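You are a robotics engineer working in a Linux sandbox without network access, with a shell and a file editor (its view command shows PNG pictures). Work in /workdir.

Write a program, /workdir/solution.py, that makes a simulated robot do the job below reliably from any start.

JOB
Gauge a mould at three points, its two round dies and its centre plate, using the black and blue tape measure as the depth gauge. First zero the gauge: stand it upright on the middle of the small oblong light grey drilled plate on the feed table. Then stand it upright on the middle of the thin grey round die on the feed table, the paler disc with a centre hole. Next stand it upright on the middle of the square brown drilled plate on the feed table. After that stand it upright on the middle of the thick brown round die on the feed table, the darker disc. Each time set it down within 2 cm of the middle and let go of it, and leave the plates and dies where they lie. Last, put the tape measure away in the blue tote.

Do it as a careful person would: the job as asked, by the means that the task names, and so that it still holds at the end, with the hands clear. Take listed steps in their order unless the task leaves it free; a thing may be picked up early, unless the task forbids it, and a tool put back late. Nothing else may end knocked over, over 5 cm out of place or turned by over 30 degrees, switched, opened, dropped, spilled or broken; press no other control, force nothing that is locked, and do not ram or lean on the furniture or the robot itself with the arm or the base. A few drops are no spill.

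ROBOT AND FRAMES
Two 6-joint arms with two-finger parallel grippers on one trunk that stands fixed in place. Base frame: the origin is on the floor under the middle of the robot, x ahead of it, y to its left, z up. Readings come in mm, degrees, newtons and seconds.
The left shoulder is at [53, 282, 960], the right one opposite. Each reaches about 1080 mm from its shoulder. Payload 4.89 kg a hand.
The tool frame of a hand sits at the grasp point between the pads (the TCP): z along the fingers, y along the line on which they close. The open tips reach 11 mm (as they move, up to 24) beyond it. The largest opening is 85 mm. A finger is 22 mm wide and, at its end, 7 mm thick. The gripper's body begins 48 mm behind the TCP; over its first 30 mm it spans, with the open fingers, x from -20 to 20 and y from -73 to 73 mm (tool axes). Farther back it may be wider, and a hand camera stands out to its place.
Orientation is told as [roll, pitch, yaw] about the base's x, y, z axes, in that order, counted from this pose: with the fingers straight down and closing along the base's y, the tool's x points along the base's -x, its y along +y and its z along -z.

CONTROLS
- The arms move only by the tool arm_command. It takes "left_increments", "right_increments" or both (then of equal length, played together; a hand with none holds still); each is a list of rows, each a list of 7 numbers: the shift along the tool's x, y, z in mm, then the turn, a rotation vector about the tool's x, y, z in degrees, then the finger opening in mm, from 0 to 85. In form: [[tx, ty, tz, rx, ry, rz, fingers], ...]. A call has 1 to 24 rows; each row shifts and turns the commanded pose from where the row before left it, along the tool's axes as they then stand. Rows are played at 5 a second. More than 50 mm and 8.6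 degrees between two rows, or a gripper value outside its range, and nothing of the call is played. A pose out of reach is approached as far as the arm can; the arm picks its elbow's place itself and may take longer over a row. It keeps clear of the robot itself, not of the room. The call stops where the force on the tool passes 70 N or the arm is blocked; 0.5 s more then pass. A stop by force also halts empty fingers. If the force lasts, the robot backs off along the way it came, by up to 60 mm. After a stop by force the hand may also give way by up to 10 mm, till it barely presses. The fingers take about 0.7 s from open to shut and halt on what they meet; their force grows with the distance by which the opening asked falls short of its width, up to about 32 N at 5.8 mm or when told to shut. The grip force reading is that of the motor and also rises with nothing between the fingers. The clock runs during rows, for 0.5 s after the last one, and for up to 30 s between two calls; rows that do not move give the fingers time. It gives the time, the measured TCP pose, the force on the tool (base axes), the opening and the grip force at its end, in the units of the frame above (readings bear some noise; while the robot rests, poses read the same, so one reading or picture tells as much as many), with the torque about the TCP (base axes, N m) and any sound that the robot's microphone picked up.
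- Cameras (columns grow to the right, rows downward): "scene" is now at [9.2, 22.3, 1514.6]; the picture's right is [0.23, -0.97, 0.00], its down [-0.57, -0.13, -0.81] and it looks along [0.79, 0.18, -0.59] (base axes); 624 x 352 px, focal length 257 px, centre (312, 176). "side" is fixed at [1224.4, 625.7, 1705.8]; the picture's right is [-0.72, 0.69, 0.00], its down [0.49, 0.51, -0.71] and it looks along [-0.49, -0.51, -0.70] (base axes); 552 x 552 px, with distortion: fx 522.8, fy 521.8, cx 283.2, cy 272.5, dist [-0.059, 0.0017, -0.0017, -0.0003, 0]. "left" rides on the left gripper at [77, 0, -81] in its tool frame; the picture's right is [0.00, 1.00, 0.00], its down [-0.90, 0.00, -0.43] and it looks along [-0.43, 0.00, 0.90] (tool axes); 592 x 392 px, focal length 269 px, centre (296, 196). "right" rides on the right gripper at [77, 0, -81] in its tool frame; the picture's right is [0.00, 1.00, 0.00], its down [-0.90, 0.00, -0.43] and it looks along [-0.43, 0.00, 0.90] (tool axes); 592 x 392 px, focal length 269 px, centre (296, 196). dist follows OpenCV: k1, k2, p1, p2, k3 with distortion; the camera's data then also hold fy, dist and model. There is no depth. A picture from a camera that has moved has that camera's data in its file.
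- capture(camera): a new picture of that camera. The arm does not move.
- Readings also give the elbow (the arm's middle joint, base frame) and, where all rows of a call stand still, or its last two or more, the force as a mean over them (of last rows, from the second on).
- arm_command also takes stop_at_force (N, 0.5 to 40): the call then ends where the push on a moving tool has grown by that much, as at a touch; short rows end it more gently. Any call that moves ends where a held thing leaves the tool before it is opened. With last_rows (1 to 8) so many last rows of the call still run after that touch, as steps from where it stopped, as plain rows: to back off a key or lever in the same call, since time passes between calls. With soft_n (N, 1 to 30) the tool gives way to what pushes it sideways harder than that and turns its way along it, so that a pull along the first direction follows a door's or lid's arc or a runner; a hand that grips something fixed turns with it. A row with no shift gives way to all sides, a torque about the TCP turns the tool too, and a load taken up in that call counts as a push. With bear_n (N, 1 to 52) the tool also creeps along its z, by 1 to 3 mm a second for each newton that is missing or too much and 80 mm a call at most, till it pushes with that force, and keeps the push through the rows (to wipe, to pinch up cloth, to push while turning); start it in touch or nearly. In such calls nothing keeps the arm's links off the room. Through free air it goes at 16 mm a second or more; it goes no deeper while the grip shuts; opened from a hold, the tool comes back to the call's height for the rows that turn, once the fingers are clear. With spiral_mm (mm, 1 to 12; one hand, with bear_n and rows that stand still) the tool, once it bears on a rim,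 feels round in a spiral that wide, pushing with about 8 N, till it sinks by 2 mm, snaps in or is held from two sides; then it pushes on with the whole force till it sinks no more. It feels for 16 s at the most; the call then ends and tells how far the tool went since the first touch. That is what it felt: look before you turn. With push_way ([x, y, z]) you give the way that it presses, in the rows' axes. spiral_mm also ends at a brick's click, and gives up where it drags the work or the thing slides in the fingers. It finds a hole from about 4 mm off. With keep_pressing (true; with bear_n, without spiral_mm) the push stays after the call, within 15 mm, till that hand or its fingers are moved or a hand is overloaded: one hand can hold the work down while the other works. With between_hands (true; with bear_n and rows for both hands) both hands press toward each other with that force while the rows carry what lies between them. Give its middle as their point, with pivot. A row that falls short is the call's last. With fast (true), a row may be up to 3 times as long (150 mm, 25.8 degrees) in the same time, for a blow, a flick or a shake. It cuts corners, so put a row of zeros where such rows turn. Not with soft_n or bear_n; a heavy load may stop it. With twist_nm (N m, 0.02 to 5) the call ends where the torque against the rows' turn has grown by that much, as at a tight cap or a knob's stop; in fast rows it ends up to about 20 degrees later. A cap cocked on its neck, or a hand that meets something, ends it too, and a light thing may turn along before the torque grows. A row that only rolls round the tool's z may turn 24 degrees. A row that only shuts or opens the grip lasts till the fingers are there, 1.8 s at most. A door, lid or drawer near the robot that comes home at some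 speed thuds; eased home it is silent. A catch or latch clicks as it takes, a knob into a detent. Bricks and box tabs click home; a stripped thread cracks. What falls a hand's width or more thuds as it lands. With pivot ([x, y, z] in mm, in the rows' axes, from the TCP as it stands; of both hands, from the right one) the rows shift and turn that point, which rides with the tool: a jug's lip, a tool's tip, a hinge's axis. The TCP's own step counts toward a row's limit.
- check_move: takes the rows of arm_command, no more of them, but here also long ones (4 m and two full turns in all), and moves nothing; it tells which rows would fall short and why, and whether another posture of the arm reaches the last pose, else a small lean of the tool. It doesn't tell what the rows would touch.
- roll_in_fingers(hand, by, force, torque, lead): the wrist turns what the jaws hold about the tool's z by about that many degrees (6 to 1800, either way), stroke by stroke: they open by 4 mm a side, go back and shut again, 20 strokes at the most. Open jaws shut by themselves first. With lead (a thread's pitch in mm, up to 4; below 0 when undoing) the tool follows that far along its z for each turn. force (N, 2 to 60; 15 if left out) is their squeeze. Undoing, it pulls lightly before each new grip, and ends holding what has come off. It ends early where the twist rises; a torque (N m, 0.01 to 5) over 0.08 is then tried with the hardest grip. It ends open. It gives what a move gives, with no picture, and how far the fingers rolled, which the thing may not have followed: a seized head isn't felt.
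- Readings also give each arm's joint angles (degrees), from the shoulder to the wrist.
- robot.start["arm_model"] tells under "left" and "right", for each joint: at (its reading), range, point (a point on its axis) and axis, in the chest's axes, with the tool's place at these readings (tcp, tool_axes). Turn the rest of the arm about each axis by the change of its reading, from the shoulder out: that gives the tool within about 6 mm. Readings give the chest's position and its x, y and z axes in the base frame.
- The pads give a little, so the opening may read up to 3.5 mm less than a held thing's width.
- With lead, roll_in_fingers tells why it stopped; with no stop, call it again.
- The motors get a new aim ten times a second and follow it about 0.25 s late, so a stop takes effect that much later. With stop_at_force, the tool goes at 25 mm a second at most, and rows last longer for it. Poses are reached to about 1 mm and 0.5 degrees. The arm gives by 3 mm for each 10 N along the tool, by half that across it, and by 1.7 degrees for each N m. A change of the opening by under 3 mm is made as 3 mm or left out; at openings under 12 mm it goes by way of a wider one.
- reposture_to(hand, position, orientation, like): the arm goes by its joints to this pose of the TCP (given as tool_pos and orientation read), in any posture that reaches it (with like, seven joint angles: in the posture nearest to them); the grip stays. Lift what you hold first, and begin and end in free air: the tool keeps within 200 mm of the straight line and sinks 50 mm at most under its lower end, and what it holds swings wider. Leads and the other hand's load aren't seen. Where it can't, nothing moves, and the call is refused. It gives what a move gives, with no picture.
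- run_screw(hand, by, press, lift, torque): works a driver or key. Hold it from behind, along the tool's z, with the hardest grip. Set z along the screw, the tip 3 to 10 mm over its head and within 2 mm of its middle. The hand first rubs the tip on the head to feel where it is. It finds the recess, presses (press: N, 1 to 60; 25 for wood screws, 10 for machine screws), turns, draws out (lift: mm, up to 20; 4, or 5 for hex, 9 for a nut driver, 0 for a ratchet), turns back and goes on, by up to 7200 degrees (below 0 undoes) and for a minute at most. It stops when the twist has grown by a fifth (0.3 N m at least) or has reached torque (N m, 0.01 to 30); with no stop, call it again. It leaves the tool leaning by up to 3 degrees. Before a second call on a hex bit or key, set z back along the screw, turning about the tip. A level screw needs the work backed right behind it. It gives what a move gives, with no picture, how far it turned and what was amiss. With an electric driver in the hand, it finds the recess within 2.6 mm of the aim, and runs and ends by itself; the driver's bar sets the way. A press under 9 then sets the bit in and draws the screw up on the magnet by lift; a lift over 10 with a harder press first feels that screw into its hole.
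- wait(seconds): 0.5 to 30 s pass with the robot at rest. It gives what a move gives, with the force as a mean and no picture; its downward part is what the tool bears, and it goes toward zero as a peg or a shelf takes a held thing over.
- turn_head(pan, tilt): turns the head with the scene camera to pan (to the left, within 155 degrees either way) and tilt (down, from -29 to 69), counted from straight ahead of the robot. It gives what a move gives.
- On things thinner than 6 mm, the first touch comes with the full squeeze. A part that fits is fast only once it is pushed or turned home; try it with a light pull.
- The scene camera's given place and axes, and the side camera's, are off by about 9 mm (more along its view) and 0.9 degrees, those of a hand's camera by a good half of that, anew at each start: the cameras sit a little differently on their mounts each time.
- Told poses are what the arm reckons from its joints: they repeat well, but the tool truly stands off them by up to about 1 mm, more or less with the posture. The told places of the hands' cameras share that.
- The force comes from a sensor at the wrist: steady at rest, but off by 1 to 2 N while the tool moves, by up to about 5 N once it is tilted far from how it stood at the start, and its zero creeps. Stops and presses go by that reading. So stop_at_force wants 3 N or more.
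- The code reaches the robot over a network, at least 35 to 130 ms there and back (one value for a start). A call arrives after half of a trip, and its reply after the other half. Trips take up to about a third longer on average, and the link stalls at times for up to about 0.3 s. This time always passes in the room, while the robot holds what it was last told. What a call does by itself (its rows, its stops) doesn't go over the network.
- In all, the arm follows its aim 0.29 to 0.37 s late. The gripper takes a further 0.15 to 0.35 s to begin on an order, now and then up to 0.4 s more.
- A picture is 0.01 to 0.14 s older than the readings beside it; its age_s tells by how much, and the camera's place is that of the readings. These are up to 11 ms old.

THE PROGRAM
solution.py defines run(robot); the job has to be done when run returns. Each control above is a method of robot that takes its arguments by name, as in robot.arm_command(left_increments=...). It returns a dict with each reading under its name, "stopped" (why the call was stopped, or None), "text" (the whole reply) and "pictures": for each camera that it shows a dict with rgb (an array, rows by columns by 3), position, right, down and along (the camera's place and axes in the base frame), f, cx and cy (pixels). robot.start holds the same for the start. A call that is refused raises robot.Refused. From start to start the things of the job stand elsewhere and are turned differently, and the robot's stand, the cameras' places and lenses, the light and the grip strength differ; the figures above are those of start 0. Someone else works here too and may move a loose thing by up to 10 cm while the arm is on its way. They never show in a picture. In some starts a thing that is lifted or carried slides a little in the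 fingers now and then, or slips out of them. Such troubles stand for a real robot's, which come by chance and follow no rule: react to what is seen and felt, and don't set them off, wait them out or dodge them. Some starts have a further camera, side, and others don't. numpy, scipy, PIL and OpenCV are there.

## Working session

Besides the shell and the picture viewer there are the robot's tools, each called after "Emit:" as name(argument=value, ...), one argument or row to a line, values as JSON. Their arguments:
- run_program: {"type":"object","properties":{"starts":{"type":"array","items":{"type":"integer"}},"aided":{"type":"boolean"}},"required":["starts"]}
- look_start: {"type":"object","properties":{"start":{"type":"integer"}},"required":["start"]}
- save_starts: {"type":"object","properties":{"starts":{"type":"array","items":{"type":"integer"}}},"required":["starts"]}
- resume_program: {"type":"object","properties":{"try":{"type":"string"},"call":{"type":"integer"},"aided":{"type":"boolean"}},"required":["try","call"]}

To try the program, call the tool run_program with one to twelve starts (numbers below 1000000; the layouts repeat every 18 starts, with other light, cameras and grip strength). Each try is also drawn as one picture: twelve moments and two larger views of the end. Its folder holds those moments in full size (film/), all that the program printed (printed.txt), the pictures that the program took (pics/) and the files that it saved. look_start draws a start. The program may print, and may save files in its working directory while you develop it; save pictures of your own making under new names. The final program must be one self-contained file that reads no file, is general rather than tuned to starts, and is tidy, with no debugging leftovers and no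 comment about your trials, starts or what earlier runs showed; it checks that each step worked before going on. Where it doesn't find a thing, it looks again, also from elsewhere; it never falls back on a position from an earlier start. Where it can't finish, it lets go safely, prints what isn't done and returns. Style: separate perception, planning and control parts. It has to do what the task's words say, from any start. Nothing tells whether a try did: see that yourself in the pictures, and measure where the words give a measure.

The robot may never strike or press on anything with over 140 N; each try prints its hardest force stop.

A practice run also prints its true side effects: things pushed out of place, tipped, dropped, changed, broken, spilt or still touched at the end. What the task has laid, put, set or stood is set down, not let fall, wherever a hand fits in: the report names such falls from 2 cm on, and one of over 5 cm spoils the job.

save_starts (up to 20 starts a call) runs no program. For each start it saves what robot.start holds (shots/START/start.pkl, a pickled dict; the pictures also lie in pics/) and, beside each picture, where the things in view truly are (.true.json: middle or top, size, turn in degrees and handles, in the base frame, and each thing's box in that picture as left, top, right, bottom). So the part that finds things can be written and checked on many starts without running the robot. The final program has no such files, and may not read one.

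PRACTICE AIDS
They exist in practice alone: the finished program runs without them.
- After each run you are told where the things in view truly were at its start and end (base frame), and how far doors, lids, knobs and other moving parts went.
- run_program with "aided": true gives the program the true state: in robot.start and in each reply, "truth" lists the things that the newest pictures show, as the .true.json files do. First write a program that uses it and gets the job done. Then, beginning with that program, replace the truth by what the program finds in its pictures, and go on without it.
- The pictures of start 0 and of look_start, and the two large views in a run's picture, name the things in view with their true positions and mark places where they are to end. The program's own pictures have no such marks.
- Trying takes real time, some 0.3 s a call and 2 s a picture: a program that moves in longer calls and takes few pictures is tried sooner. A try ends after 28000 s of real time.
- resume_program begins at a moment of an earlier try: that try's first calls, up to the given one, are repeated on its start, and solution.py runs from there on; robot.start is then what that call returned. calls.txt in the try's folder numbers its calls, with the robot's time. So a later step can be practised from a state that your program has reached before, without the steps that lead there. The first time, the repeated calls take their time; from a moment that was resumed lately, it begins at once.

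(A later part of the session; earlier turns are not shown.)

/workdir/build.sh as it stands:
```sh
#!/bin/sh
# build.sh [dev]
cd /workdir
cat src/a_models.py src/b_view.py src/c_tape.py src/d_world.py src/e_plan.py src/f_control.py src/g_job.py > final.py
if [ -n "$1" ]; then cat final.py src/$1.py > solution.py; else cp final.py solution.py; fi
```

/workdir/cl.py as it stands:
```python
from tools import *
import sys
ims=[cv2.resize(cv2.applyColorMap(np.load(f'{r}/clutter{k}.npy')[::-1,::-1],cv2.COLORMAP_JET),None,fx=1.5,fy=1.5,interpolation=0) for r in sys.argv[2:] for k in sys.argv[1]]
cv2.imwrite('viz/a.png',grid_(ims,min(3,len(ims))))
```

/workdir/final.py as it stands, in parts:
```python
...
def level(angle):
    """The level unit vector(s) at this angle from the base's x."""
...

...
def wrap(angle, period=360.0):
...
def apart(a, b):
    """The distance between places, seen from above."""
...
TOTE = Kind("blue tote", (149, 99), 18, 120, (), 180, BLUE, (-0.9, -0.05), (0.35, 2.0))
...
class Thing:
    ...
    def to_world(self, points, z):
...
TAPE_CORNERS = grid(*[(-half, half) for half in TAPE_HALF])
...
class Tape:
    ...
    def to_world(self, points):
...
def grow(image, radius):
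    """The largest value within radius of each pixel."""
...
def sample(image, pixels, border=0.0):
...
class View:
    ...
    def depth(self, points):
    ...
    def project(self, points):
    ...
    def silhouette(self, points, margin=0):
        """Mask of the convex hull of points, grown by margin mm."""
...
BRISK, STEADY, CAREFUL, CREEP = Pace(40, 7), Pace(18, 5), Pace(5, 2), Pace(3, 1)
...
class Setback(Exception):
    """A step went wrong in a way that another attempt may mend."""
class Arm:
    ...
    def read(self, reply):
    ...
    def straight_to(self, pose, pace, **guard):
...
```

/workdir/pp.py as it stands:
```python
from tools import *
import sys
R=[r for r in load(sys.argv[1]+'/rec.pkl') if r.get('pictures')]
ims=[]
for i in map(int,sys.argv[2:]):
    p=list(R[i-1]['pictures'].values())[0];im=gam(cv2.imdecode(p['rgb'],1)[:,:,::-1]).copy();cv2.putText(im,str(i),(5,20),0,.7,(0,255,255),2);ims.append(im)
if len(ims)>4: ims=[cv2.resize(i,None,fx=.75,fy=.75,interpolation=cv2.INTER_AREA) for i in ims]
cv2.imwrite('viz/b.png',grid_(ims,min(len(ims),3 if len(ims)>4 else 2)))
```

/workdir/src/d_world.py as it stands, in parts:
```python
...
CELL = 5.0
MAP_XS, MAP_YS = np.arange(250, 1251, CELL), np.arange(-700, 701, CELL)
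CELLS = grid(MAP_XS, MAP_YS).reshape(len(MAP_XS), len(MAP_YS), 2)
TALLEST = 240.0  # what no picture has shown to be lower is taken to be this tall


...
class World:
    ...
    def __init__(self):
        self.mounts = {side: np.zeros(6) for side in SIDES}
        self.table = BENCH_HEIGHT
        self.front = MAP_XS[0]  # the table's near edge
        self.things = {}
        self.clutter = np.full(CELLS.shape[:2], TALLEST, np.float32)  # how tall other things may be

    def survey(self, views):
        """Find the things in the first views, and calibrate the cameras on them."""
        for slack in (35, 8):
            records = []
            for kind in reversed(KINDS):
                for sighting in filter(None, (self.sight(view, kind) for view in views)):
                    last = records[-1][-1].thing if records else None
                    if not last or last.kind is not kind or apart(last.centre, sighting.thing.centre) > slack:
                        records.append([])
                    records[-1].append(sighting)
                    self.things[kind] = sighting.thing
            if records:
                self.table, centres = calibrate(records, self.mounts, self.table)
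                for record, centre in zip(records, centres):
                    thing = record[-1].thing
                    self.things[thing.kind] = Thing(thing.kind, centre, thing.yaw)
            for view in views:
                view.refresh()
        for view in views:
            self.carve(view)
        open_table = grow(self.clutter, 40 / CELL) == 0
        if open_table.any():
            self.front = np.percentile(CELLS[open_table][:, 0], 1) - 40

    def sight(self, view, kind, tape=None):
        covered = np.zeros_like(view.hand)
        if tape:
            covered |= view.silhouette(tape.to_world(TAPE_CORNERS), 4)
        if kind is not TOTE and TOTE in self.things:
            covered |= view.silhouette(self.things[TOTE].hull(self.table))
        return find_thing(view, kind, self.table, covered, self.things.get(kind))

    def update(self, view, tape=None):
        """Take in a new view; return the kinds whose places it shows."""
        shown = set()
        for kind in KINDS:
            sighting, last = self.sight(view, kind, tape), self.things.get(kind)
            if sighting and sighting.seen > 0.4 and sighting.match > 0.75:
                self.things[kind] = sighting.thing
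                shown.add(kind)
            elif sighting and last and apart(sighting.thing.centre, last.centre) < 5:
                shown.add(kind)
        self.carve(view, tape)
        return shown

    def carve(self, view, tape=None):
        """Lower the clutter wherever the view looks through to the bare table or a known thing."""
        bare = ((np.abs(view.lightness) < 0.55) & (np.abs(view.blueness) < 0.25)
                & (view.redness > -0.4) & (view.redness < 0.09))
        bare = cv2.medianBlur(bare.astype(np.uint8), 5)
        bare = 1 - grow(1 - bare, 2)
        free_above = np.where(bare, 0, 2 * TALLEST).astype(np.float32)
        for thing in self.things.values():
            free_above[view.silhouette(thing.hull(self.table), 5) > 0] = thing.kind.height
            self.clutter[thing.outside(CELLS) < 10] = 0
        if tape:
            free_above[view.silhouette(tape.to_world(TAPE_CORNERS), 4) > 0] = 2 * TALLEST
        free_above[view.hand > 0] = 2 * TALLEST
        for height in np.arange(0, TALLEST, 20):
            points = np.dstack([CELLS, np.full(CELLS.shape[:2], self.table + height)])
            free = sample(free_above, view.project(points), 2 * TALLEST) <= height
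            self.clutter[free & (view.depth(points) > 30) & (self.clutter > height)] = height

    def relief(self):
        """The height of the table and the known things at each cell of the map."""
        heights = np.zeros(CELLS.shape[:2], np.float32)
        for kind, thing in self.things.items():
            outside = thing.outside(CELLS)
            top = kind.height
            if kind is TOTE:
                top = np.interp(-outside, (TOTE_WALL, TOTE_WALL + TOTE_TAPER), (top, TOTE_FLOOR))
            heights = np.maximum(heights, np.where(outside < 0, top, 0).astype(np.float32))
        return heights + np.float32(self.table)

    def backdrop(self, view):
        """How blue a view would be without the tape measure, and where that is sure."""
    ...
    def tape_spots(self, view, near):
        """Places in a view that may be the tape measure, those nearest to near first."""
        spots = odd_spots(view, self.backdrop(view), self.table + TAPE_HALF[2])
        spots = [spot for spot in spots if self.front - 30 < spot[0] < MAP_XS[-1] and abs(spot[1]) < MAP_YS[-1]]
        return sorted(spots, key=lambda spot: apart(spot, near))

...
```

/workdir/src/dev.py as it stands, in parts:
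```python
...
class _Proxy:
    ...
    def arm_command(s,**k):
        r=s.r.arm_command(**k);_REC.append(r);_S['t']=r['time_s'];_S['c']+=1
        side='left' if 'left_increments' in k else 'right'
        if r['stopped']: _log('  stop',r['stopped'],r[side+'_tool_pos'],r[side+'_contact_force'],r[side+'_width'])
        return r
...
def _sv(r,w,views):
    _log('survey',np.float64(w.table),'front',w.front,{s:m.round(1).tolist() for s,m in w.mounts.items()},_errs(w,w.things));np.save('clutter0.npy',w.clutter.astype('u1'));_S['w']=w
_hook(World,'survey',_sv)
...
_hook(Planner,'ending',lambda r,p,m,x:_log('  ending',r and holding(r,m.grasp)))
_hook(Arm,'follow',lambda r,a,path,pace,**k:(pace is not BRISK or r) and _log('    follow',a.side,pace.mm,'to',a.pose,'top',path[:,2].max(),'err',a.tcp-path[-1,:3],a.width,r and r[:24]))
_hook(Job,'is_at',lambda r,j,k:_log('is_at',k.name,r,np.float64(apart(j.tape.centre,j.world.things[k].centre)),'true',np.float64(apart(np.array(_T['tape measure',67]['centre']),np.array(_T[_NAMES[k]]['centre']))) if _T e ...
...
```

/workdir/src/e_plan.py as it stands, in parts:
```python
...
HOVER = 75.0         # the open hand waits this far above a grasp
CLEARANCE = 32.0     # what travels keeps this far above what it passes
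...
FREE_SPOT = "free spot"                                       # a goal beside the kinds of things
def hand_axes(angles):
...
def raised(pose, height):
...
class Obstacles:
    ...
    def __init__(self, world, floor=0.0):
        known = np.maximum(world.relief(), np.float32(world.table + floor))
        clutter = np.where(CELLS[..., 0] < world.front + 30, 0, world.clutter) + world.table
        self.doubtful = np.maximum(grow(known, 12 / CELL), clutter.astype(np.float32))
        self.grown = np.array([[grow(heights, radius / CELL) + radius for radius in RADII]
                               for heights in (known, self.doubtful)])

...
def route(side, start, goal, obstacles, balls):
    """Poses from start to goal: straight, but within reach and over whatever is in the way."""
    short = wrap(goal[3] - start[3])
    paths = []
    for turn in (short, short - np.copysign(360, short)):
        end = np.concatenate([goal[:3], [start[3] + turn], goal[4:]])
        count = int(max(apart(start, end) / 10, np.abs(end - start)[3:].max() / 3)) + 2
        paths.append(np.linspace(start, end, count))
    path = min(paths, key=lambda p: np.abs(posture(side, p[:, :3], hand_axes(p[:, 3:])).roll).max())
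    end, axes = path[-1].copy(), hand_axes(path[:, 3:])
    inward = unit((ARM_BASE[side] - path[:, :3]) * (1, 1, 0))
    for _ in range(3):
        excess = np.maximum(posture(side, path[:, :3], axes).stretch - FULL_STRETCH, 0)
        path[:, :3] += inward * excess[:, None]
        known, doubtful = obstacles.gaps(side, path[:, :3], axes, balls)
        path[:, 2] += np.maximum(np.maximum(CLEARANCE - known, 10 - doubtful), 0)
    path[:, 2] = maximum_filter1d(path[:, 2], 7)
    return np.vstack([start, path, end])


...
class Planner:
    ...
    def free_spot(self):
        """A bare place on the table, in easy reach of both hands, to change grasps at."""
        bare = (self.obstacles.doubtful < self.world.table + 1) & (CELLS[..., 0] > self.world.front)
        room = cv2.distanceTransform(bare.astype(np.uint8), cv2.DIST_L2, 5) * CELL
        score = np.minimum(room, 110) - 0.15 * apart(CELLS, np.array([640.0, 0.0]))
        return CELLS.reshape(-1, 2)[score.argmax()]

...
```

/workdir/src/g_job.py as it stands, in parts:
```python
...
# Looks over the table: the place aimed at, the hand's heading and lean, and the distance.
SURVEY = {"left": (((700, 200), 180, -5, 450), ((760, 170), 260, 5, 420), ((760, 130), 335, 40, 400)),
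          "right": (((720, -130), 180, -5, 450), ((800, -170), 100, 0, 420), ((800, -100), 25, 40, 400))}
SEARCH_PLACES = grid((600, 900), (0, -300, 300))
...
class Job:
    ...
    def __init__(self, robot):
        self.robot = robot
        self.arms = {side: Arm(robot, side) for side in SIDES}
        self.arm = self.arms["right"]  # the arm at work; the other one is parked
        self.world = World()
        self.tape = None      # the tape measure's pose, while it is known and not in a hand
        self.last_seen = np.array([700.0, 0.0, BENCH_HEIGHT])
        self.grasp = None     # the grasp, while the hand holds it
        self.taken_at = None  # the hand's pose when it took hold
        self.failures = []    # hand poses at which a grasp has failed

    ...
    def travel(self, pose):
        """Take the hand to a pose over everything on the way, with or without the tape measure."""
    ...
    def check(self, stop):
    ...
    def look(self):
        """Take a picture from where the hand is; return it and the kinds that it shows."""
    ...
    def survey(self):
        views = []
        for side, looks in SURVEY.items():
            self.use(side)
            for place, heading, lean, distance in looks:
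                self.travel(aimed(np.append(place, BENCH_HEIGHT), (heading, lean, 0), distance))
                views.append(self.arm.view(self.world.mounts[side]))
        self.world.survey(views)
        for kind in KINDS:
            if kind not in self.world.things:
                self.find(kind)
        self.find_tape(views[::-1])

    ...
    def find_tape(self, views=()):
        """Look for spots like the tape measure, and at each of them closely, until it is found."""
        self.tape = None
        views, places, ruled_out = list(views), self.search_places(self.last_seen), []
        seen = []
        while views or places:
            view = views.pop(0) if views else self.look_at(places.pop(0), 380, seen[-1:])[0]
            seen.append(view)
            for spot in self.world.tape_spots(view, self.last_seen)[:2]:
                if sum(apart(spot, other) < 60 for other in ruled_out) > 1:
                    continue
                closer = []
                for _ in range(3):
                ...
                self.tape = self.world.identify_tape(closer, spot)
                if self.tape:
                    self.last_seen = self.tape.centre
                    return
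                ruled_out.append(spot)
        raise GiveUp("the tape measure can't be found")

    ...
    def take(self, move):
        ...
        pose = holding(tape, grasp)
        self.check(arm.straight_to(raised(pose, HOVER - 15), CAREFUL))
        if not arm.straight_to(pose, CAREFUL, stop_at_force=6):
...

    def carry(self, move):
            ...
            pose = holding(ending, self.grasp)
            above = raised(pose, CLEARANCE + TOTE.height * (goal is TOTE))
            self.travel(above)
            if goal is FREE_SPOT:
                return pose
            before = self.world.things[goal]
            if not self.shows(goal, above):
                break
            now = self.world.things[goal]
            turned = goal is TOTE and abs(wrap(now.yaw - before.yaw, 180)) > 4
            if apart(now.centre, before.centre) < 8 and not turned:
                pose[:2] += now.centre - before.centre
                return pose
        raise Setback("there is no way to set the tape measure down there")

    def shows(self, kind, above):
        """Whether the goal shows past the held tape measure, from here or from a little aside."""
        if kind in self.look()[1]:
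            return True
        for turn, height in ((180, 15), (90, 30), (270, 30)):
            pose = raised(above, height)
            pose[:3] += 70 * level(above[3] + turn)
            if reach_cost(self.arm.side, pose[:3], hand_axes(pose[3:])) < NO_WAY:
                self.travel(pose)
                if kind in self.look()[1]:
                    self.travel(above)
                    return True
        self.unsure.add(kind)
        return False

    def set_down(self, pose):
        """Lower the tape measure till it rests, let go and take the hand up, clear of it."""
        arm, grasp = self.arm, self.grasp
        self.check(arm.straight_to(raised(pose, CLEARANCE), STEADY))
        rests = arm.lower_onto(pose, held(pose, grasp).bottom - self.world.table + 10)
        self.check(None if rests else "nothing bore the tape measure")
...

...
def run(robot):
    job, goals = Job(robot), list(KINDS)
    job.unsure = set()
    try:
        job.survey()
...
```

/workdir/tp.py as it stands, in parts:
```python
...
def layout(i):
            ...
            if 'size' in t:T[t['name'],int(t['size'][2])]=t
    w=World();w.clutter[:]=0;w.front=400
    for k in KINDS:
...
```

View /workdir/viz/b.png

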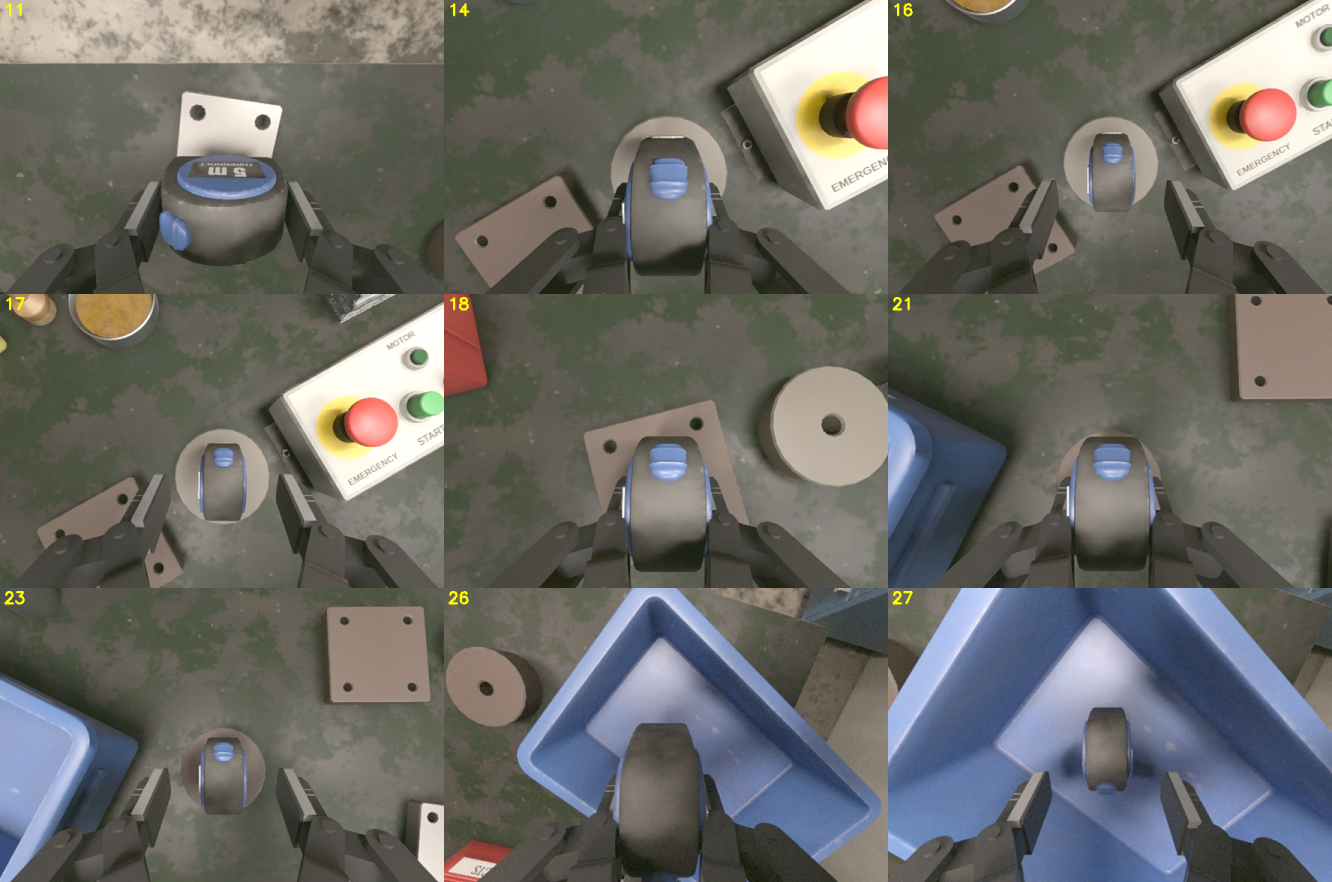

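```bash
cd /workdir && python - <<'E'
s=open('src/d_world.py').read()
s=s.replace('''TALLEST = 240.0  # what no picture has shown to be lower is taken to be this tall
''','''LEVELS = np.arange(0, 221, 20.0)  # the heights at which clutter is looked for
''')
s=s.replace('''        self.front = MAP_XS[0]  # the table's near edge
        self.things = {}
        self.clutter = np.full(CELLS.shape[:2], TALLEST, np.float32)  # how tall other things may be
''','''        self.things = {}
        self.clutter = np.full(CELLS.shape[:2], LEVELS[-1], np.float32)  # how tall other things may be
''')
i=s.index('        for view in views:\n            self.carve(view)');j=s.index('    def sight(')
s=s[:i]+'        self.map_clutter(views)\n\n'+s[j:]
s=s.replace('''        self.carve(view, tape)
''','')
i=s.index('    def carve(');j=s.index('    def relief(')
s=s[:i]+'''    def map_clutter(self, views, tape=None):
        """Find the other things on the table: points in space where the views agree on a colour
        that is neither the table's nor a known thing's."""
        maps = []
        for view in views:
            colours = cv2.blur(np.dstack([view.redness, view.blueness, view.lightness / 2]), (5, 5))
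            foreign = (np.abs(colours - (-0.15, 0, 0)) > (0.25, 0.25, 0.28)).any(-1)
            hulls = [thing.hull(self.table) for thing in self.things.values()]
            for hull in hulls + ([tape.to_world(TAPE_CORNERS)] if tape else []):
                foreign &= view.silhouette(hull, 5) == 0
            tote = self.backdrop(view)[0]
            maps.append((cv2.resize(np.dstack([colours, foreign]).astype(np.float32), None, fx=1, fy=1), tote))
        self.clutter[:] = 0
        for height in LEVELS:
            points = np.dstack([CELLS, np.full(CELLS.shape[:2], self.table + height)])
            seen, values = [], []
            for view, (image, tote) in zip(views, maps):
                pixels = view.project(points).astype(np.float32)
                hidden = view.hand + tote * np.float32(height < TOTE.height)
                seen.append((sample(hidden, pixels, 1.0) < 0.01) & (view.depth(points) > 30))
                values.append(cv2.remap(image, pixels, None, cv2.INTER_LINEAR))
            seen, values = np.array(seen)[..., None], np.array(values)
            count = seen.sum(0)
            mean = (values * seen).sum(0) / np.maximum(count, 1)
            spread = (np.abs(values - mean) * seen).sum((0, -1)) / np.maximum(count[..., 0], 1)
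            self.clutter[(count[..., 0] > 2) & (mean[..., 3] > 0.8) & (spread < 0.35)] = height + 10
        self.clutter[:] = cv2.morphologyEx(self.clutter, cv2.MORPH_OPEN, np.ones((3, 3)))
        self.clutter[MAP_XS < self.front()] = 0

    def front(self):
        """How near to the robot the table is known to reach."""
        return min((thing.centre[0] - thing.kind.half[0] for thing in self.things.values()), default=MAP_XS[0])

'''+s[j:]
s=s.replace('self.front - 30 < spot[0]','self.front() - 200 < spot[0]')
open('src/d_world.py','w').write(s)

s=open('src/e_plan.py').read()
s=s.replace('''        clutter = np.where(CELLS[..., 0] < world.front + 30, 0, world.clutter) + world.table
        self.doubtful = np.maximum(grow(known, 12 / CELL), clutter.astype(np.float32))
''','''        self.doubtful = np.maximum(grow(known, 12 / CELL), world.clutter + np.float32(world.table))
''').replace('(CELLS[..., 0] > self.world.front)','(CELLS[..., 0] > self.world.front())')
s=s.replace('''    """Poses from start to goal: straight, but within reach and over whatever is in the way."""''','''    """Poses from start to goal, or to above it: straight, but in reach and over what is in the way."""''')
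s=s.replace('''    end, axes = path[-1].copy(), hand_axes(path[:, 3:])''','''    axes = hand_axes(path[:, 3:])''').replace('np.vstack([start, path, end])','np.vstack([start, path])')
open('src/e_plan.py','w').write(s)

s=open('src/g_job.py').read()
s=s.replace('(((700, 200), 180, -5, 450)','(((830, 200), 180, -5, 450)').replace('(((720, -130), 180, -5, 450)','(((850, -150), 180, -5, 450)')
i=s.index('            above = raised(pose, CLEARANCE + TOTE');j=s.index('    def set_down(')
s=s[:i]+'''            above = raised(pose, CLEARANCE + TOTE.height * (goal is TOTE))
            if goal is FREE_SPOT:
                self.travel(above)
                return pose
            planned = self.world.things[goal]
            if not self.shows(goal, above):
                raise Setback(f"the {goal.name} isn't to be seen")
            if not self.has_moved(planned):
                if apart(self.arm.tcp, above) > 5:
                    self.travel(above)
                    self.look()
                if not self.has_moved(planned):
                    pose[:2] += self.world.things[goal].centre - planned.centre
                    return pose
        raise Setback("there is no way to set the tape measure down there")

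    def has_moved(self, before):
        now = self.world.things[before.kind]
        turned = before.kind is TOTE and abs(wrap(now.yaw - before.yaw, 180)) > 4
        return turned or apart(now.centre, before.centre) > 10

    def shows(self, kind, above):
        """Look at the goal past the held tape measure: from a little short of it, else from aside."""
        first = 0 if kind is TOTE else 60
        for back, aside in ((first, 0), (150, 0), (80, 90), (80, -90)):
            pose = above.copy()
            pose[:3] += aside * level(above[3] + 90) - back * level(above[3])
            self.travel(pose)
            if kind in self.look()[1]:
                return True
        self.unsure.add(kind)
        return False

'''+s[j:]
s=s.replace('''                if self.tape:
                    self.last_seen = self.tape.centre
''','''                if self.tape:
                    self.last_seen = self.tape.centre
                    self.world.map_clutter(self.overviews + closer, self.tape)
''').replace('''        views = []
        for side, looks''','''        views = self.overviews
        for side, looks''').replace('''        self.failures = []    #''','''        self.overviews = []   # the first pictures of the whole table
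        self.unsure = set()   # the kinds that weren't where they had been
        self.failures = []    #''').replace('    job.unsure = set()\n','')
s=s.replace('''        self.check(arm.straight_to(raised(pose, HOVER - 15), CAREFUL))''','''        self.check(arm.straight_to(raised(pose, HOVER - 15), STEADY))''')
open('src/g_job.py','w').write(s)
s=open('src/dev.py').read()
s=s.replace("'front',w.front,","'front',np.float64(w.front()),").replace('r and r[:24]','r and r[:18]').replace("r['stopped'],r[side+'_tool_pos']","r['stopped'][:75],r[side+'_tool_pos']")
s=s.replace("(pace is not BRISK or r) and","(r and 'as was asked' not in r or (a.opening==0 and pace is STEADY and path[:,2].max()-a.tcp[2]>14)) and")
open('src/dev.py','w').write(s)
E
sed -i 's/w.front=400//' tp.py; ./build.sh dev; python -c "import solution"
```

```text
(no output)
```

Emit:
run_program(
  starts=[1,2,4,7],
  aided=true,
)

```text
start 1: the program ran to its end; ended at 211 s after 106 calls; force stops 0; side effects: none; picture: runs/007_start1/film.png
truly, at the start (base frame, mm): tape measure middle [847.0, 47.0, 813.0], turned -90.0 degrees; drilled plate middle [697.0, -107.0, 789.0], turned -120.0 degrees; round die middle [890.0, -230.0, 794.0], turned -90.0 degrees; drilled plate middle [918.0, -89.0, 789.0], turned -12.0 degrees; round die middle [907.0, 156.0, 800.0], turned 109.0 degrees; dispatch tote middle [696.0, 364.0, 840.0], turned -91.0 degrees
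truly, at the end (base frame, mm): tape measure middle [718.0, 363.0, 817.0], turned -15.0 degrees; drilled plate middle [697.0, -107.0, 789.0], turned -120.0 degrees; round die middle [890.0, -230.0, 794.0], turned -90.0 degrees; drilled plate middle [918.0, -89.0, 789.0], turned -12.0 degrees; round die middle [907.0, 156.0, 800.0], turned 109.0 degrees; dispatch tote middle [696.0, 364.0, 840.0], turned -91.0 degrees
truly, parts that move: emergency stop knob slides from 0 (shut) to 8 (open) mm: 0 at the start, 0 to 0 on the way, 0 at the end; start button slides from 0 (shut) to 5 (open) mm: -0 at the start, -0 to -0 on the way, -0 at the end; stop button slides from 0 (shut) to 5 (open) mm: -0 at the start, -0 to -0 on the way, -0 at the end; bench scale tare button slides from 0 (shut) to 2 (open) mm: -0 at the start, -0 to -0 on the way, -0 at the end; mode selector turns from 0 (shut) to 60 (open) degrees: 0 at the start, 0 to 0 on the way, 0 at the end
end 210.6 s 30 pictures; steps done 5

start 2: the program ran to its end; ended at 201 s after 105 calls; force stops 0; side effects: none; picture: runs/007_start2/film.png
truly, at the start (base frame, mm): tape measure middle [733.0, -100.0, 813.0], turned -90.0 degrees; drilled plate middle [675.0, -254.0, 789.0], turned -133.0 degrees; round die middle [917.0, -275.0, 794.0], turned 95.0 degrees; drilled plate middle [840.0, -140.0, 789.0], turned -90.0 degrees; round die middle [777.0, 26.0, 800.0], turned -75.0 degrees; dispatch tote middle [688.0, 286.0, 840.0], turned 37.0 degrees; emergency stop knob middle [835.0, -420.0, 869.0], slid to 0.0 (shut 0.0, open 8.0); start button middle [820.0, -485.0, 852.0], slid to -0.0 (shut 0.0, open 5.0); stop button middle [820.0, -535.0, 852.0], slid to -0.0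 (shut 0.0, open 5.0)
truly, at the end (base frame, mm): tape measure middle [704.0, 268.0, 817.0], turned -60.0 degrees; drilled plate middle [675.0, -254.0, 789.0], turned -133.0 degrees; round die middle [917.0, -275.0, 794.0], turned 95.0 degrees; drilled plate middle [840.0, -140.0, 789.0], turned -90.0 degrees; round die middle [777.0, 26.0, 800.0], turned -75.0 degrees; dispatch tote middle [688.0, 286.0, 840.0], turned 37.0 degrees
truly, parts that move: emergency stop knob slides from 0 (shut) to 8 (open) mm: 0 at the start, 0 to 0 on the way, 0 at the end; start button slides from 0 (shut) to 5 (open) mm: -0 at the start, -0 to -0 on the way, -0 at the end; stop button slides from 0 (shut) to 5 (open) mm: -0 at the start, -0 to -0 on the way, -0 at the end; bench scale tare button slides from 0 (shut) to 2 (open) mm: -0 at the start, -0 to -0 on the way, -0 at the end; mode selector turns from 0 (shut) to 60 (open) degrees: 0 at the start, 0 to 0 on the way, 0 at the end; counter reset button slides from 0 (shut) to 5 (open) mm: -0 at the start, -0 to -0 on the way, -0 at the end
end 200.9 s 30 pictures; steps done 5

start 4: the program ran to its end; ended at 422 s after 247 calls; force stops 0; side effects: none; picture: runs/007_start4/film.png
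truly, at the start (base frame, mm): tape measure middle [710.0, -121.0, 813.0], turned -90.0 degrees; drilled plate middle [632.0, -264.0, 789.0], turned 131.0 degrees; round die middle [906.0, -291.0, 794.0], turned 29.0 degrees; drilled plate middle [840.0, -140.0, 789.0], turned -90.0 degrees; round die middle [843.0, 36.0, 800.0], turned -74.0 degrees; dispatch tote middle [652.0, 297.0, 840.0], turned -58.0 degrees; emergency stop knob middle [835.0, -420.0, 869.0], slid to 0.0 (shut 0.0, open 8.0); start button middle [820.0, -485.0, 852.0], slid to -0.0 (shut 0.0, open 5.0); stop button middle [820.0, -535.0, 852.0], slid to -0.0 (shut 0.0, open 5.0); lid middle [930.0, 405.0, 990.0], turned -90.0 degrees
truly, at the end (base frame, mm): tape measure middle [671.0, 310.0, 817.0], turned 15.0 degrees; drilled plate middle [631.0, -264.0, 789.0], turned 131.0 degrees; round die middle [906.0, -291.0, 794.0], turned 29.0 degrees; drilled plate middle [840.0, -140.0, 789.0], turned -90.0 degrees; round die middle [843.0, 36.0, 800.0], turned -74.0 degrees; dispatch tote middle [652.0, 297.0, 840.0], turned -58.0 degrees; lid middle [930.0, 405.0, 990.0], turned -90.0 degrees; steel cup middle [925.0, 310.0, 825.0], turned -90.0 degrees; water bottle middle [930.0, 405.0, 886.0], turned -90.0 degrees; bench scale tare button middle [1004.0, 235.0, 799.0], slid to -0.0 (shut 0.0, open 2.0)
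truly, parts that move: emergency stop knob slides from 0 (shut) to 8 (open) mm: 0 at the start, 0 to 0 on the way, 0 at the end; start button slides from 0 (shut) to 5 (open) mm: -0 at the start, -0 to -0 on the way, -0 at the end; stop button slides from 0 (shut) to 5 (open) mm: -0 at the start, -0 to -0 on the way, -0 at the end; bench scale tare button slides from 0 (shut) to 2 (open) mm: -0 at the start, -0 to -0 on the way, -0 at the end; mode selector turns from 0 (shut) to 60 (open) degrees: 0 at the start, 0 to 0 on the way, 0 at the end; counter reset button slides from 0 (shut) to 5 (open) mm: -0 at the start, -0 to -0 on the way, -0 at the end
On the way to the thin grey die: the tape measure slipped out of the fingers.
On the way to the thin grey die: the tape measure slipped out of the fingers.
On the way to the thin grey die: the fingers didn't get hold of the tape measure.
On the way to the thin grey die: the tape measure slipped out of the fingers.
On the way to the blue tote: the arm stopped: the arm fell short.
On the way to the blue tote: the arm stopped: the arm fell short.
On the way to the blue tote: the arm stopped: the arm fell short.
On the way to the blue tote: the arm stopped: the arm fell short.
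On the way to the blue tote: the arm stopped: the arm fell short.
On the way to the blue tote: the arm stopped: the arm fell short.
On the way to the blue tote: the arm stopped: the arm fell short.
On the way to the blue tote: the arm stopped: the arm fell short.
On the way to the blue tote: the arm stopped: the arm fell short.
On the way to the blue tote: the arm stopped: the arm fell short.
Stopping, since the tape measure couldn't be set down at the blue tote. Not done: blue tote.
While parking: the arm stopped: the arm fell short.
end 421.6 s 54 pictures; steps done 4

start 7: the program ran to its end; ended at 207 s after 102 calls; force stops 0; side effects: none; picture: runs/007_start7/film.png
truly, at the start (base frame, mm): tape measure middle [684.0, 15.0, 813.0], turned -90.0 degrees; drilled plate middle [669.0, -135.0, 789.0], turned -54.0 degrees; round die middle [888.0, -215.0, 795.0], turned -44.0 degrees; drilled plate middle [890.0, -40.0, 789.0], turned -90.0 degrees; round die middle [946.0, 114.0, 800.0], turned 27.0 degrees; dispatch tote middle [745.0, 367.0, 840.0], turned -1.0 degrees
truly, at the end (base frame, mm): tape measure middle [744.0, 389.0, 817.0], turned -30.0 degrees; drilled plate middle [669.0, -135.0, 789.0], turned -54.0 degrees; round die middle [888.0, -215.0, 795.0], turned -44.0 degrees; drilled plate middle [890.0, -40.0, 789.0], turned -90.0 degrees; round die middle [946.0, 114.0, 800.0], turned 27.0 degrees; dispatch tote middle [745.0, 367.0, 840.0], turned -1.0 degrees
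truly, parts that move: emergency stop knob slides from 0 (shut) to 8 (open) mm: 0 at the start, 0 to 0 on the way, 0 at the end; start button slides from 0 (shut) to 5 (open) mm: -0 at the start, -0 to -0 on the way, -0 at the end; stop button slides from 0 (shut) to 5 (open) mm: -0 at the start, -0 to -0 on the way, -0 at the end; mode selector turns from 0 (shut) to 60 (open) degrees: 0 at the start, 0 to 0 on the way, 0 at the end; bench scale tare button slides from 0 (shut) to 2 (open) mm: -0 at the start, -0 to -0 on the way, -0 at the end
end 207.2 s 28 pictures; steps done 5
```

```bash
cd /workdir && grep -v "  look" runs/007_start4/log.txt | cut -c1-200 | head -90; python cl.py 1 runs/007_start{1,2,4,7}
```

```text
  30.4 c16 p6 survey 778.6 front 505.0 {'right': [-5.3, -2.6, 4.3, 0.2, -0.1, -0.1], 'left': [-5.1, 3.2, 6.5, -0.0, -0.4, 0.1]} {'light': [-0.2, 0.9], 'thin': [-1.4, 1.1], 'square': [-0.4, 0.7], 'thic
  43.2 c22 p9   identify [711.4, -123.1, 812.1] [709.3, -120.7, 812.1] yaw -90 tilt 0 err [-0.7, 0.3, -0.9] true yaw -90.0 tilt 1 0.93
  43.2 c22 p9 move right 32.0 0 [709.3, -122.5, 817.2, 90.4, 20.0, -0.0] light grey plate
  48.7 c24 p10   confirm [709.4, -120.7, 812.1] yaw -90 tilt 0 err [-0.6, 0.3, -0.9] true yaw -90.0 tilt 1 0.98
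  55.7 c27 p10   ending [631.0, -265.1, 835.2, 75.0, 20.0, 0.0]
  66.5 c34 p12   stop stopped in row 5 (right hand): the force on the tool changed by as much as  [631.0, -265.8, 861.7] [-0.1, -0.2, -1.4] 32.0
  67.8 c35 p12   stop stopped in row 3 (right hand): the force on the tool changed by as much as  [631.3, -265.7, 861.7] [0.5, -0.1, -2.6] 32.0
  71.4 c38 p13   confirm [632.0, -262.5, 830.1] yaw -104 tilt 0 err [0.0, 1.5, -0.9] true yaw -105.0 tilt 1 0.97
  71.4 c38 p13 is_at light grey plate True 1.2 true 0.0
  71.4 c38 p13 PRINT Done: light grey plate.
  71.4 c38 p13 move right 32.0 0 [631.6, -264.3, 835.2, 75.6, 20.0, 0.0] thin grey die
  73.9 c40 p14   confirm [632.1, -262.6, 830.1] yaw -104 tilt 0 err [0.1, 1.4, -0.9] true yaw -105.0 tilt 1 0.97
  81.2 c43 p14   ending [902.6, -290.8, 844.2, 75.0, 20.0, 0.0]
  85.7 c45 p14   stop stopped in row 11 (right hand): the held thing left the tool; the commanded [712.0, -291.0, 955.8] [-0.3, 0.0, 0.4] 0.0
  85.7 c45 p14     follow right 18 to [712.0, -291.0, 955.8, 76.0, 19.8, -0.4] top 1017.2 err [-175.1, 57.8, 18.6] 0.0 stopped in row 11 
  85.7 c45 p14 PRINT On the way to the thin grey die: the tape measure slipped out of the fingers.
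 101.0 c56 p18   identify [770.0, -314.3, 812.1] [766.8, -312.0, 794.6] yaw -106 tilt 90 err [-0.2, 1.0, -1.4] true yaw -106.0 tilt 90 0.96
 101.0 c56 p18 move right 67.0 14 [768.1, -307.3, 803.1, 74.3, -30.0, 0.0] spot
 106.5 c58 p19   confirm [766.8, -313.0, 794.6] yaw -106 tilt 90 err [-0.2, 0.0, -1.4] true yaw -106.0 tilt 90 0.99
 114.4 c61 p19   ending [635.7, -7.4, 819.5, 60.0, 60.0, -0.0]
 116.8 c62 p19   stop stopped in row 5 (right hand): the held thing left the tool; the commanded  [768.7, -308.5, 839.2] [0.3, 0.0, -0.8] 56.4
 116.8 c62 p19     follow right 18 to [768.7, -308.5, 839.2, 74.6, -30.4, -0.1] top 839.4 err [0.5, -0.4, -0.2] 56.4 stopped in row 5 (
 116.8 c62 p19 PRINT On the way to the thin grey die: the tape measure slipped out of the fingers.
 133.8 c74 p23   identify [766.9, -317.4, 812.1] [764.5, -315.5, 794.6] yaw -107 tilt 90 err [-0.5, 1.5, -1.4] true yaw -106.0 tilt 90 0.96
 133.8 c74 p23 move right 72.0 12 [768.4, -316.7, 801.8, 162.5, 30.0, 0.0] thin grey die
 142.2 c76 p24   confirm [764.3, -315.9, 794.6] yaw -106 tilt 90 err [-0.7, 1.1, -1.4] true yaw -106.0 tilt 90 0.99
 147.8 c78 p24   stop stopped in row 14 (right hand): the force on the tool changed by as much as [768.2, -316.8, 815.6] [0.5, 0.4, 1.5] 85.2
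 147.8 c78 p24 PRINT On the way to the thin grey die: the fingers didn't get hold of the tape measure.
 164.8 c90 p28   identify [768.8, -314.5, 812.1] [764.5, -315.7, 794.6] yaw -107 tilt 90 err [-0.5, 1.3, -1.4] true yaw -106.0 tilt 90 0.97
 164.8 c90 p28 move right 67.0 14 [765.9, -311.0, 803.1, 73.4, -30.0, -0.0] spot
 171.1 c92 p29   confirm [764.3, -316.5, 794.6] yaw -106 tilt 90 err [-0.7, 0.5, -1.4] true yaw -106.0 tilt 90 0.99
 178.6 c95 p29   ending [637.8, -8.3, 819.5, 75.0, 60.0, -0.0]
 181.0 c96 p29   stop stopped in row 5 (right hand): the held thing left the tool; the commanded  [765.2, -312.1, 839.3] [0.6, 0.9, -1.2] 56.4
 181.0 c96 p29     follow right 18 to [765.2, -312.1, 839.3, 73.7, -29.8, -0.2] top 839.8 err [-0.4, -0.6, -0.5] 56.4 stopped in row 5 (
 181.0 c96 p29 PRINT On the way to the thin grey die: the tape measure slipped out of the fingers.
 197.9 c108 p33   identify [769.0, -319.8, 812.1] [766.3, -317.6, 794.6] yaw -108 tilt 90 err [-0.7, 1.4, -1.4] true yaw -106.0 tilt 90 0.95
 197.9 c108 p33 move right 67.0 14 [767.8, -312.9, 803.1, 71.9, -30.0, 0.0] spot
 203.9 c110 p34   confirm [766.0, -318.9, 794.6] yaw -106 tilt 90 err [-1.0, 0.1, -1.4] true yaw -106.0 tilt 90 0.99
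 211.7 c113 p34   ending [637.8, -8.3, 819.5, 75.0, 60.0, -0.0]
 223.5 c117 p34   stop stopped in row 14 (right hand): the force on the tool changed by as much as [638.8, -7.7, 821.4] [-0.8, -1.0, -1.9] 67.2
 227.1 c120 p35   confirm [648.5, -3.1, 814.6] yaw -15 tilt 90 err [-0.5, -0.1, 0.6] true yaw 162.0 tilt 103 0.91
 227.1 c120 p35 move right 32.0 0 [651.1, -3.8, 819.3, -15.0, -30.0, 0.0] thin grey die
 240.4 c124 p36   confirm [647.1, -2.8, 814.6] yaw -13 tilt 90 err [-1.9, 0.2, 0.6] true yaw 162.0 tilt 103 0.79
 247.4 c127 p36   ending [903.2, -287.5, 841.8, -30.0, 60.0, 0.0]
 264.9 c136 p39   stop stopped in row 13 (right hand): the force on the tool changed by as much as [900.6, -288.3, 847.6] [-0.8, 0.9, -2.0] 32.0
 266.4 c137 p39   stop stopped in row 4 (right hand): the force on the tool changed by as much as  [900.3, -288.2, 847.2] [0.0, 0.2, -0.4] 32.0
 269.7 c140 p40   confirm [894.6, -285.5, 839.1] yaw -30 tilt 0 err [-0.4, 0.5, -0.9] true yaw -29.0 tilt 1 0.98
 273.9 c143 p41 is_at thin grey die True 11.3 true 12.1
 273.9 c143 p41 PRINT Done: thin grey die.
 273.9 c143 p41 move right 32.0 0 [893.0, -284.6, 844.2, -29.6, 20.0, 0.0] square brown plate
 277.1 c145 p42   confirm [895.1, -285.5, 839.1] yaw -30 tilt 0 err [0.1, 0.5, -0.9] true yaw -29.0 tilt 1 0.97
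 284.0 c148 p42   ending [838.6, -138.4, 836.2, -30.0, 20.0, 0.0]
 296.1 c155 p44   stop stopped in row 12 (right hand): the force on the tool changed by as much as [838.6, -138.5, 843.6] [0.1, -0.4, -2.4] 32.0
 297.6 c156 p44   stop stopped in row 4 (right hand): the force on the tool changed by as much as  [838.8, -138.5, 843.6] [0.2, 0.1, -2.7] 32.0
 301.0 c159 p45   confirm [841.8, -140.1, 831.1] yaw -30 tilt 0 err [-0.2, -0.1, -0.9] true yaw -30.0 tilt 1 0.97
 301.0 c159 p45 is_at square brown plate True 2.2 true 2.0
 301.0 c159 p45 PRINT Done: square brown plate.
 301.0 c159 p45 move right 32.0 0 [840.2, -139.2, 836.2, -29.7, 20.0, -0.0] thick brown die
 303.4 c161 p46   confirm [841.7, -140.2, 831.1] yaw -30 tilt 0 err [-0.3, -0.2, -0.9] true yaw -30.0 tilt 1 0.97
 310.4 c164 p46   ending [840.5, 35.8, 856.2, -15.0, 20.0, 0.0]
 323.1 c171 p48   stop stopped in row 14 (right hand): the force on the tool changed by as much as [839.6, 37.2, 857.7] [0.8, 0.2, -2.8] 32.0
 326.7 c174 p49   confirm [841.1, 36.4, 851.1] yaw -15 tilt 0 err [0.1, 0.4, -1.9] true yaw -15.0 tilt 1 0.94
 330.7 c177 p50 is_at thick brown die True 1.0 true 2.0
 330.7 c177 p50 PRINT Done: thick brown die.
 330.7 c177 p50 move right 32.0 0 [839.3, 36.9, 856.2, -15.3, 20.0, -0.0] blue tote
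 334.1 c179 p51   confirm [841.1, 36.4, 851.1] yaw -15 tilt 0 err [0.1, 0.4, -1.9] true yaw -15.0 tilt 1 0.97
 341.3 c182 p51   ending [670.0, 308.0, 821.2, 15.0, 20.0, 0.0]
 348.4 c185 p52   ending [669.1, 308.8, 821.2, 15.0, 20.0, 0.0]
 353.1 c188 p53     follow right 18 to [669.5, 309.6, 852.8, 14.8, 20.1, 0.0] top 974.6 err [0.1, 0.8, -0.4] 32.0 None
 356.7 c189 p53   stop stopped in row 15 (right hand): the force on the tool changed by as much as [668.8, 309.7, 821.3] [0.5, -0.6, -2.2] 32.0
 360.3 c192 p54   confirm [672.5, 310.4, 816.1] yaw 15 tilt 0 err [1.5, 0.4, -0.9] true yaw 15.0 tilt 1 0.92
 363.7 c194 p54     follow right 40 to [598.6, 287.6, 966.6, 14.8, 31.3, 0.4] top 1034.4 err [121.1, 36.9, -67.8] 66.4 the arm fell short
 363.7 c194 p54 PRINT On the way to the blue tote: the arm stopped: the arm fell short.
 367.4 c197 p54 move left 32.0 0 [672.5, 310.4, 821.5, -165.2, -0.0, 0.0] blue tote
 370.2 c199 p54     follow right 40 to [599.0, 287.7, 982.1, 14.8, 31.2, 0.3] top 1200.0 err [179.0, 617.7, -217.9] 85.2 the arm fell short
 370.2 c199 p54 PRINT On the way to the blue tote: the arm stopped: the arm fell short.
 372.0 c201 p54     follow right 18 to [599.0, 287.7, 982.1, 14.8, 31.2, 0.3] top 1002.1 err [0.0, 0.0, -20.0] 85.2 the arm fell short
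 372.9 c202 p54 move left 32.0 0 [672.5, 310.4, 821.5, -165.2, -0.0, 0.0] blue tote
 375.7 c204 p54     follow right 40 to [599.0, 287.7, 982.1, 14.8, 31.2, 0.3] top 1200.0 err [179.0, 617.7, -217.9] 85.2 the arm fell short
 375.7 c204 p54 PRINT On the way to the blue tote: the arm stopped: the arm fell short.
 377.5 c206 p54     follow right 18 to [599.0, 287.7, 982.1, 14.8, 31.2, 0.3] top 1002.1 err [0.0, 0.0, -20.0] 85.2 the arm fell short
 378.4 c207 p54 move left 32.0 0 [672.5, 310.4, 821.5, -165.2, -0.0, 0.0] blue tote
 381.2 c209 p54     follow right 40 to [599.0, 287.7, 982.1, 14.8, 31.2, 0.3] top 1200.0 err [179.0, 617.7, -217.9] 85.2 the arm fell short
 381.2 c209 p54 PRINT On the way to the blue tote: the arm stopped: the arm fell short.
 382.9 c211 p54     follow right 18 to [599.0, 287.7, 982.1, 14.8, 31.2, 0.3] top 1002.1 err [0.0, 0.0, -20.0] 85.2 the arm fell short
 383.8 c212 p54 move left 32.0 0 [672.5, 310.4, 821.5, -165.2, -0.0, 0.0] blue tote
 386.6 c214 p54     follow right 40 to [599.0, 287.7, 982.1, 14.8, 31.2, 0.3] top 1200.0 err [179.0, 617.7, -217.9] 85.2 the arm fell short
 386.6 c214 p54 PRINT On the way to the blue tote: the arm stopped: the arm fell short.
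 388.4 c216 p54     follow right 18 to [599.0, 287.7, 982.1, 14.8, 31.2, 0.3] top 1002.1 err [0.0, 0.0, -20.0] 85.2 the arm fell short
 389.3 c217 p54 move left 32.0 0 [672.5, 310.4, 821.5, -165.2, -0.0, 0.0] blue tote
```

View /workdir/viz/a.png

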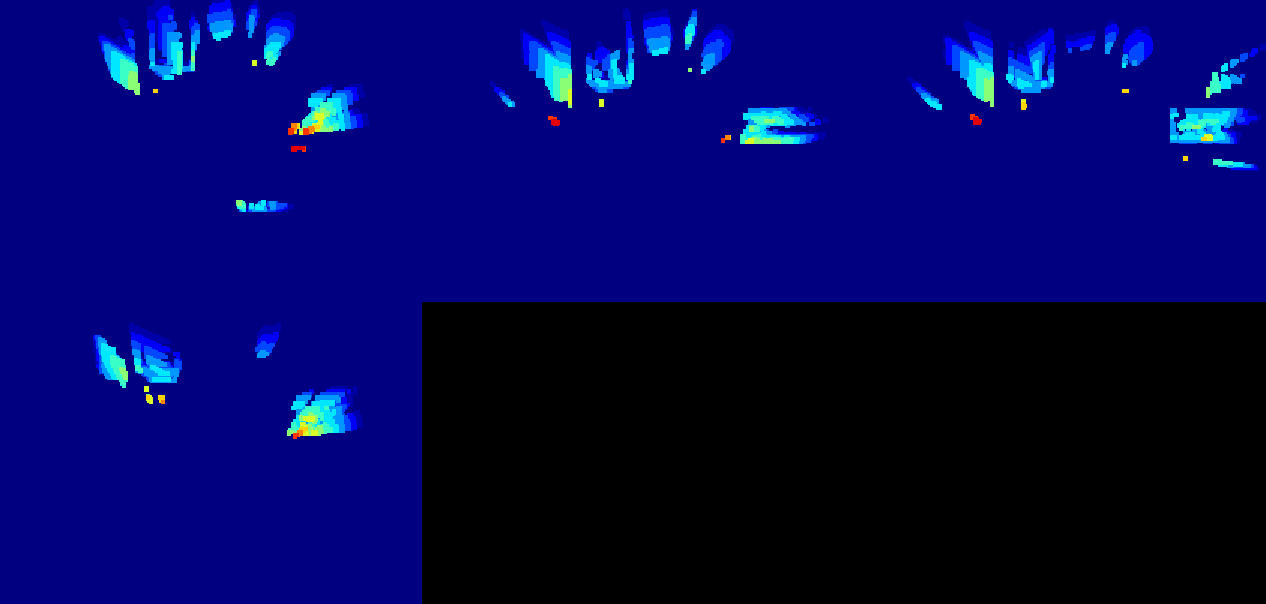

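```bash
cd /workdir && python pp.py runs/007_start4 19 24 35 36; grep -h -o "'blue': \[[^]]*\]" runs/007_start*/log.txt | tr '\n' ' '; grep -h "survey\|is_at\|move" runs/007_start{1,2,7}/log.txt | cut -c1-290
```

```text
'blue': [0.2, -3.3] 'blue': [-0.0, -1.2] 'blue': [-0.0, -1.6] 'blue': [2.7, -10.9] 'blue': [2.7, -10.9] 'blue': [1.0, -0.7] 'blue': [1.1, -0.4] 'blue': [0.5, -0.5] 'blue': [2.0, -1.6] 'blue': [2.0, -1.6] 'blue': [0.2, 0.7] 'blue': [0.6, 0.6] 'blue': [1.3, -3.0] 'blue': [-0.8, -0.7] 'blue': [-0.8, -0.7]   31.3 c16 p6 survey 779.3 front 547.2 {'right': [2.7, -1.6, 0.1, -0.2, -0.2, 0.4], 'left': [-5.9, -0.3, 2.8, 0.3, 0.0, -0.1]} {'light': [0.2, -0.7], 'thin': [-0.3, 0.0], 'square': [-0.5, -0.1], 'thick': [-1.3, -0.9], 'blue': [0.2, -3.3]}
  42.0 c22 p9 move right 32.0 0 [846.2, 45.0, 817.9, 90.7, 20.0, 0.0] light grey plate
  71.8 c37 p13 is_at light grey plate True 0.2 true 1.0
  71.8 c37 p13 move right 32.0 0 [697.6, -105.9, 835.9, -104.7, 20.0, -0.0] thin grey die
 105.2 c54 p17 is_at thin grey die True 1.2 true 2.0
 105.2 c54 p17 move right 32.0 0 [888.2, -224.1, 843.3, -74.7, 50.0, 0.0] square brown plate
 131.6 c69 p21 is_at square brown plate True 1.0 true 0.0
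 131.6 c69 p21 move left 32.0 0 [914.7, -87.0, 836.0, -45.3, 40.0, -0.0] thick brown die
 173.4 c89 p26 is_at thick brown die True 2.4 true 1.4
 173.4 c89 p26 move left 32.0 0 [906.0, 154.5, 856.9, -30.5, 20.0, 0.0] blue tote
 204.9 c105 p30 is_at blue tote True 24.4 true 22.0
  29.6 c15 p6 survey 777.8 front 541.7 {'right': [-4.9, 2.8, -5.4, 0.1, -0.5, 0.2], 'left': [-4.4, 0.4, 9.2, 0.3, 0.1, -0.3]} {'light': [0.1, -0.0], 'thin': [-0.9, -0.2], 'square': [0.0, -0.4], 'thick': [0.4, -0.4], 'blue': [2.7, -10.9]}
  40.9 c21 p9 move right 32.0 0 [732.5, -102.0, 816.4, 89.9, 20.0, -0.0] light grey plate
  71.0 c36 p13 is_at light grey plate True 0.8 true 1.0
  71.0 c36 p13 move right 32.0 0 [673.6, -256.7, 834.4, 75.1, 20.0, 0.0] thin grey die
 102.4 c53 p17 is_at thin grey die True 0.9 true 2.2
 102.4 c53 p17 move right 32.0 0 [914.8, -277.7, 843.4, 75.2, 20.0, -0.0] square brown plate
 127.6 c68 p21 is_at square brown plate True 1.0 true 2.0
 127.6 c68 p21 move right 32.0 0 [839.0, -142.9, 835.4, 89.9, 20.0, -0.0] thick brown die
 154.8 c84 p25 is_at thick brown die True 1.4 true 0.0
 154.8 c84 p25 move left 32.0 0 [776.0, 27.2, 855.4, -75.1, 20.0, 0.0] blue tote
 196.4 c104 p30 is_at blue tote True 25.4 true 24.1
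  32.3 c16 p6 survey 778.8 front 597.3 {'right': [-1.8, 3.3, 16.1, -0.3, -0.1, 0.5], 'left': [1.4, -0.3, -3.0, -0.1, 0.5, -0.1]} {'light': [-0.2, 0.5], 'thin': [-1.0, 0.4], 'square': [-0.8, -0.1], 'thick': [-1.1, -1.0], 'blue': [1.3, -3.0]}
  43.4 c22 p9 move right 32.0 0 [682.8, 13.2, 817.4, 90.6, 20.0, 0.0] light grey plate
  73.7 c37 p13 is_at light grey plate True 1.0 true 2.2
  73.7 c37 p13 move right 32.0 0 [668.7, -137.6, 835.4, 75.1, 20.0, 0.0] thin grey die
 105.8 c53 p17 is_at thin grey die True 1.3 true 0.0
 105.8 c53 p17 move right 32.0 0 [887.3, -216.1, 844.4, 74.8, 20.0, 0.0] square brown plate
 132.6 c68 p21 is_at square brown plate True 0.5 true 1.0
 132.6 c68 p21 move left 32.0 8 [879.2, -45.3, 845.5, 29.9, 40.0, -0.0] thick brown die
 171.7 c86 p25 is_at thick brown die True 2.1 true 1.0
 171.7 c86 p25 move left 32.0 8 [937.9, 105.9, 865.5, 44.6, 40.0, 0.0] blue tote
 201.9 c100 p28 is_at blue tote True 20.7 true 22.0
```

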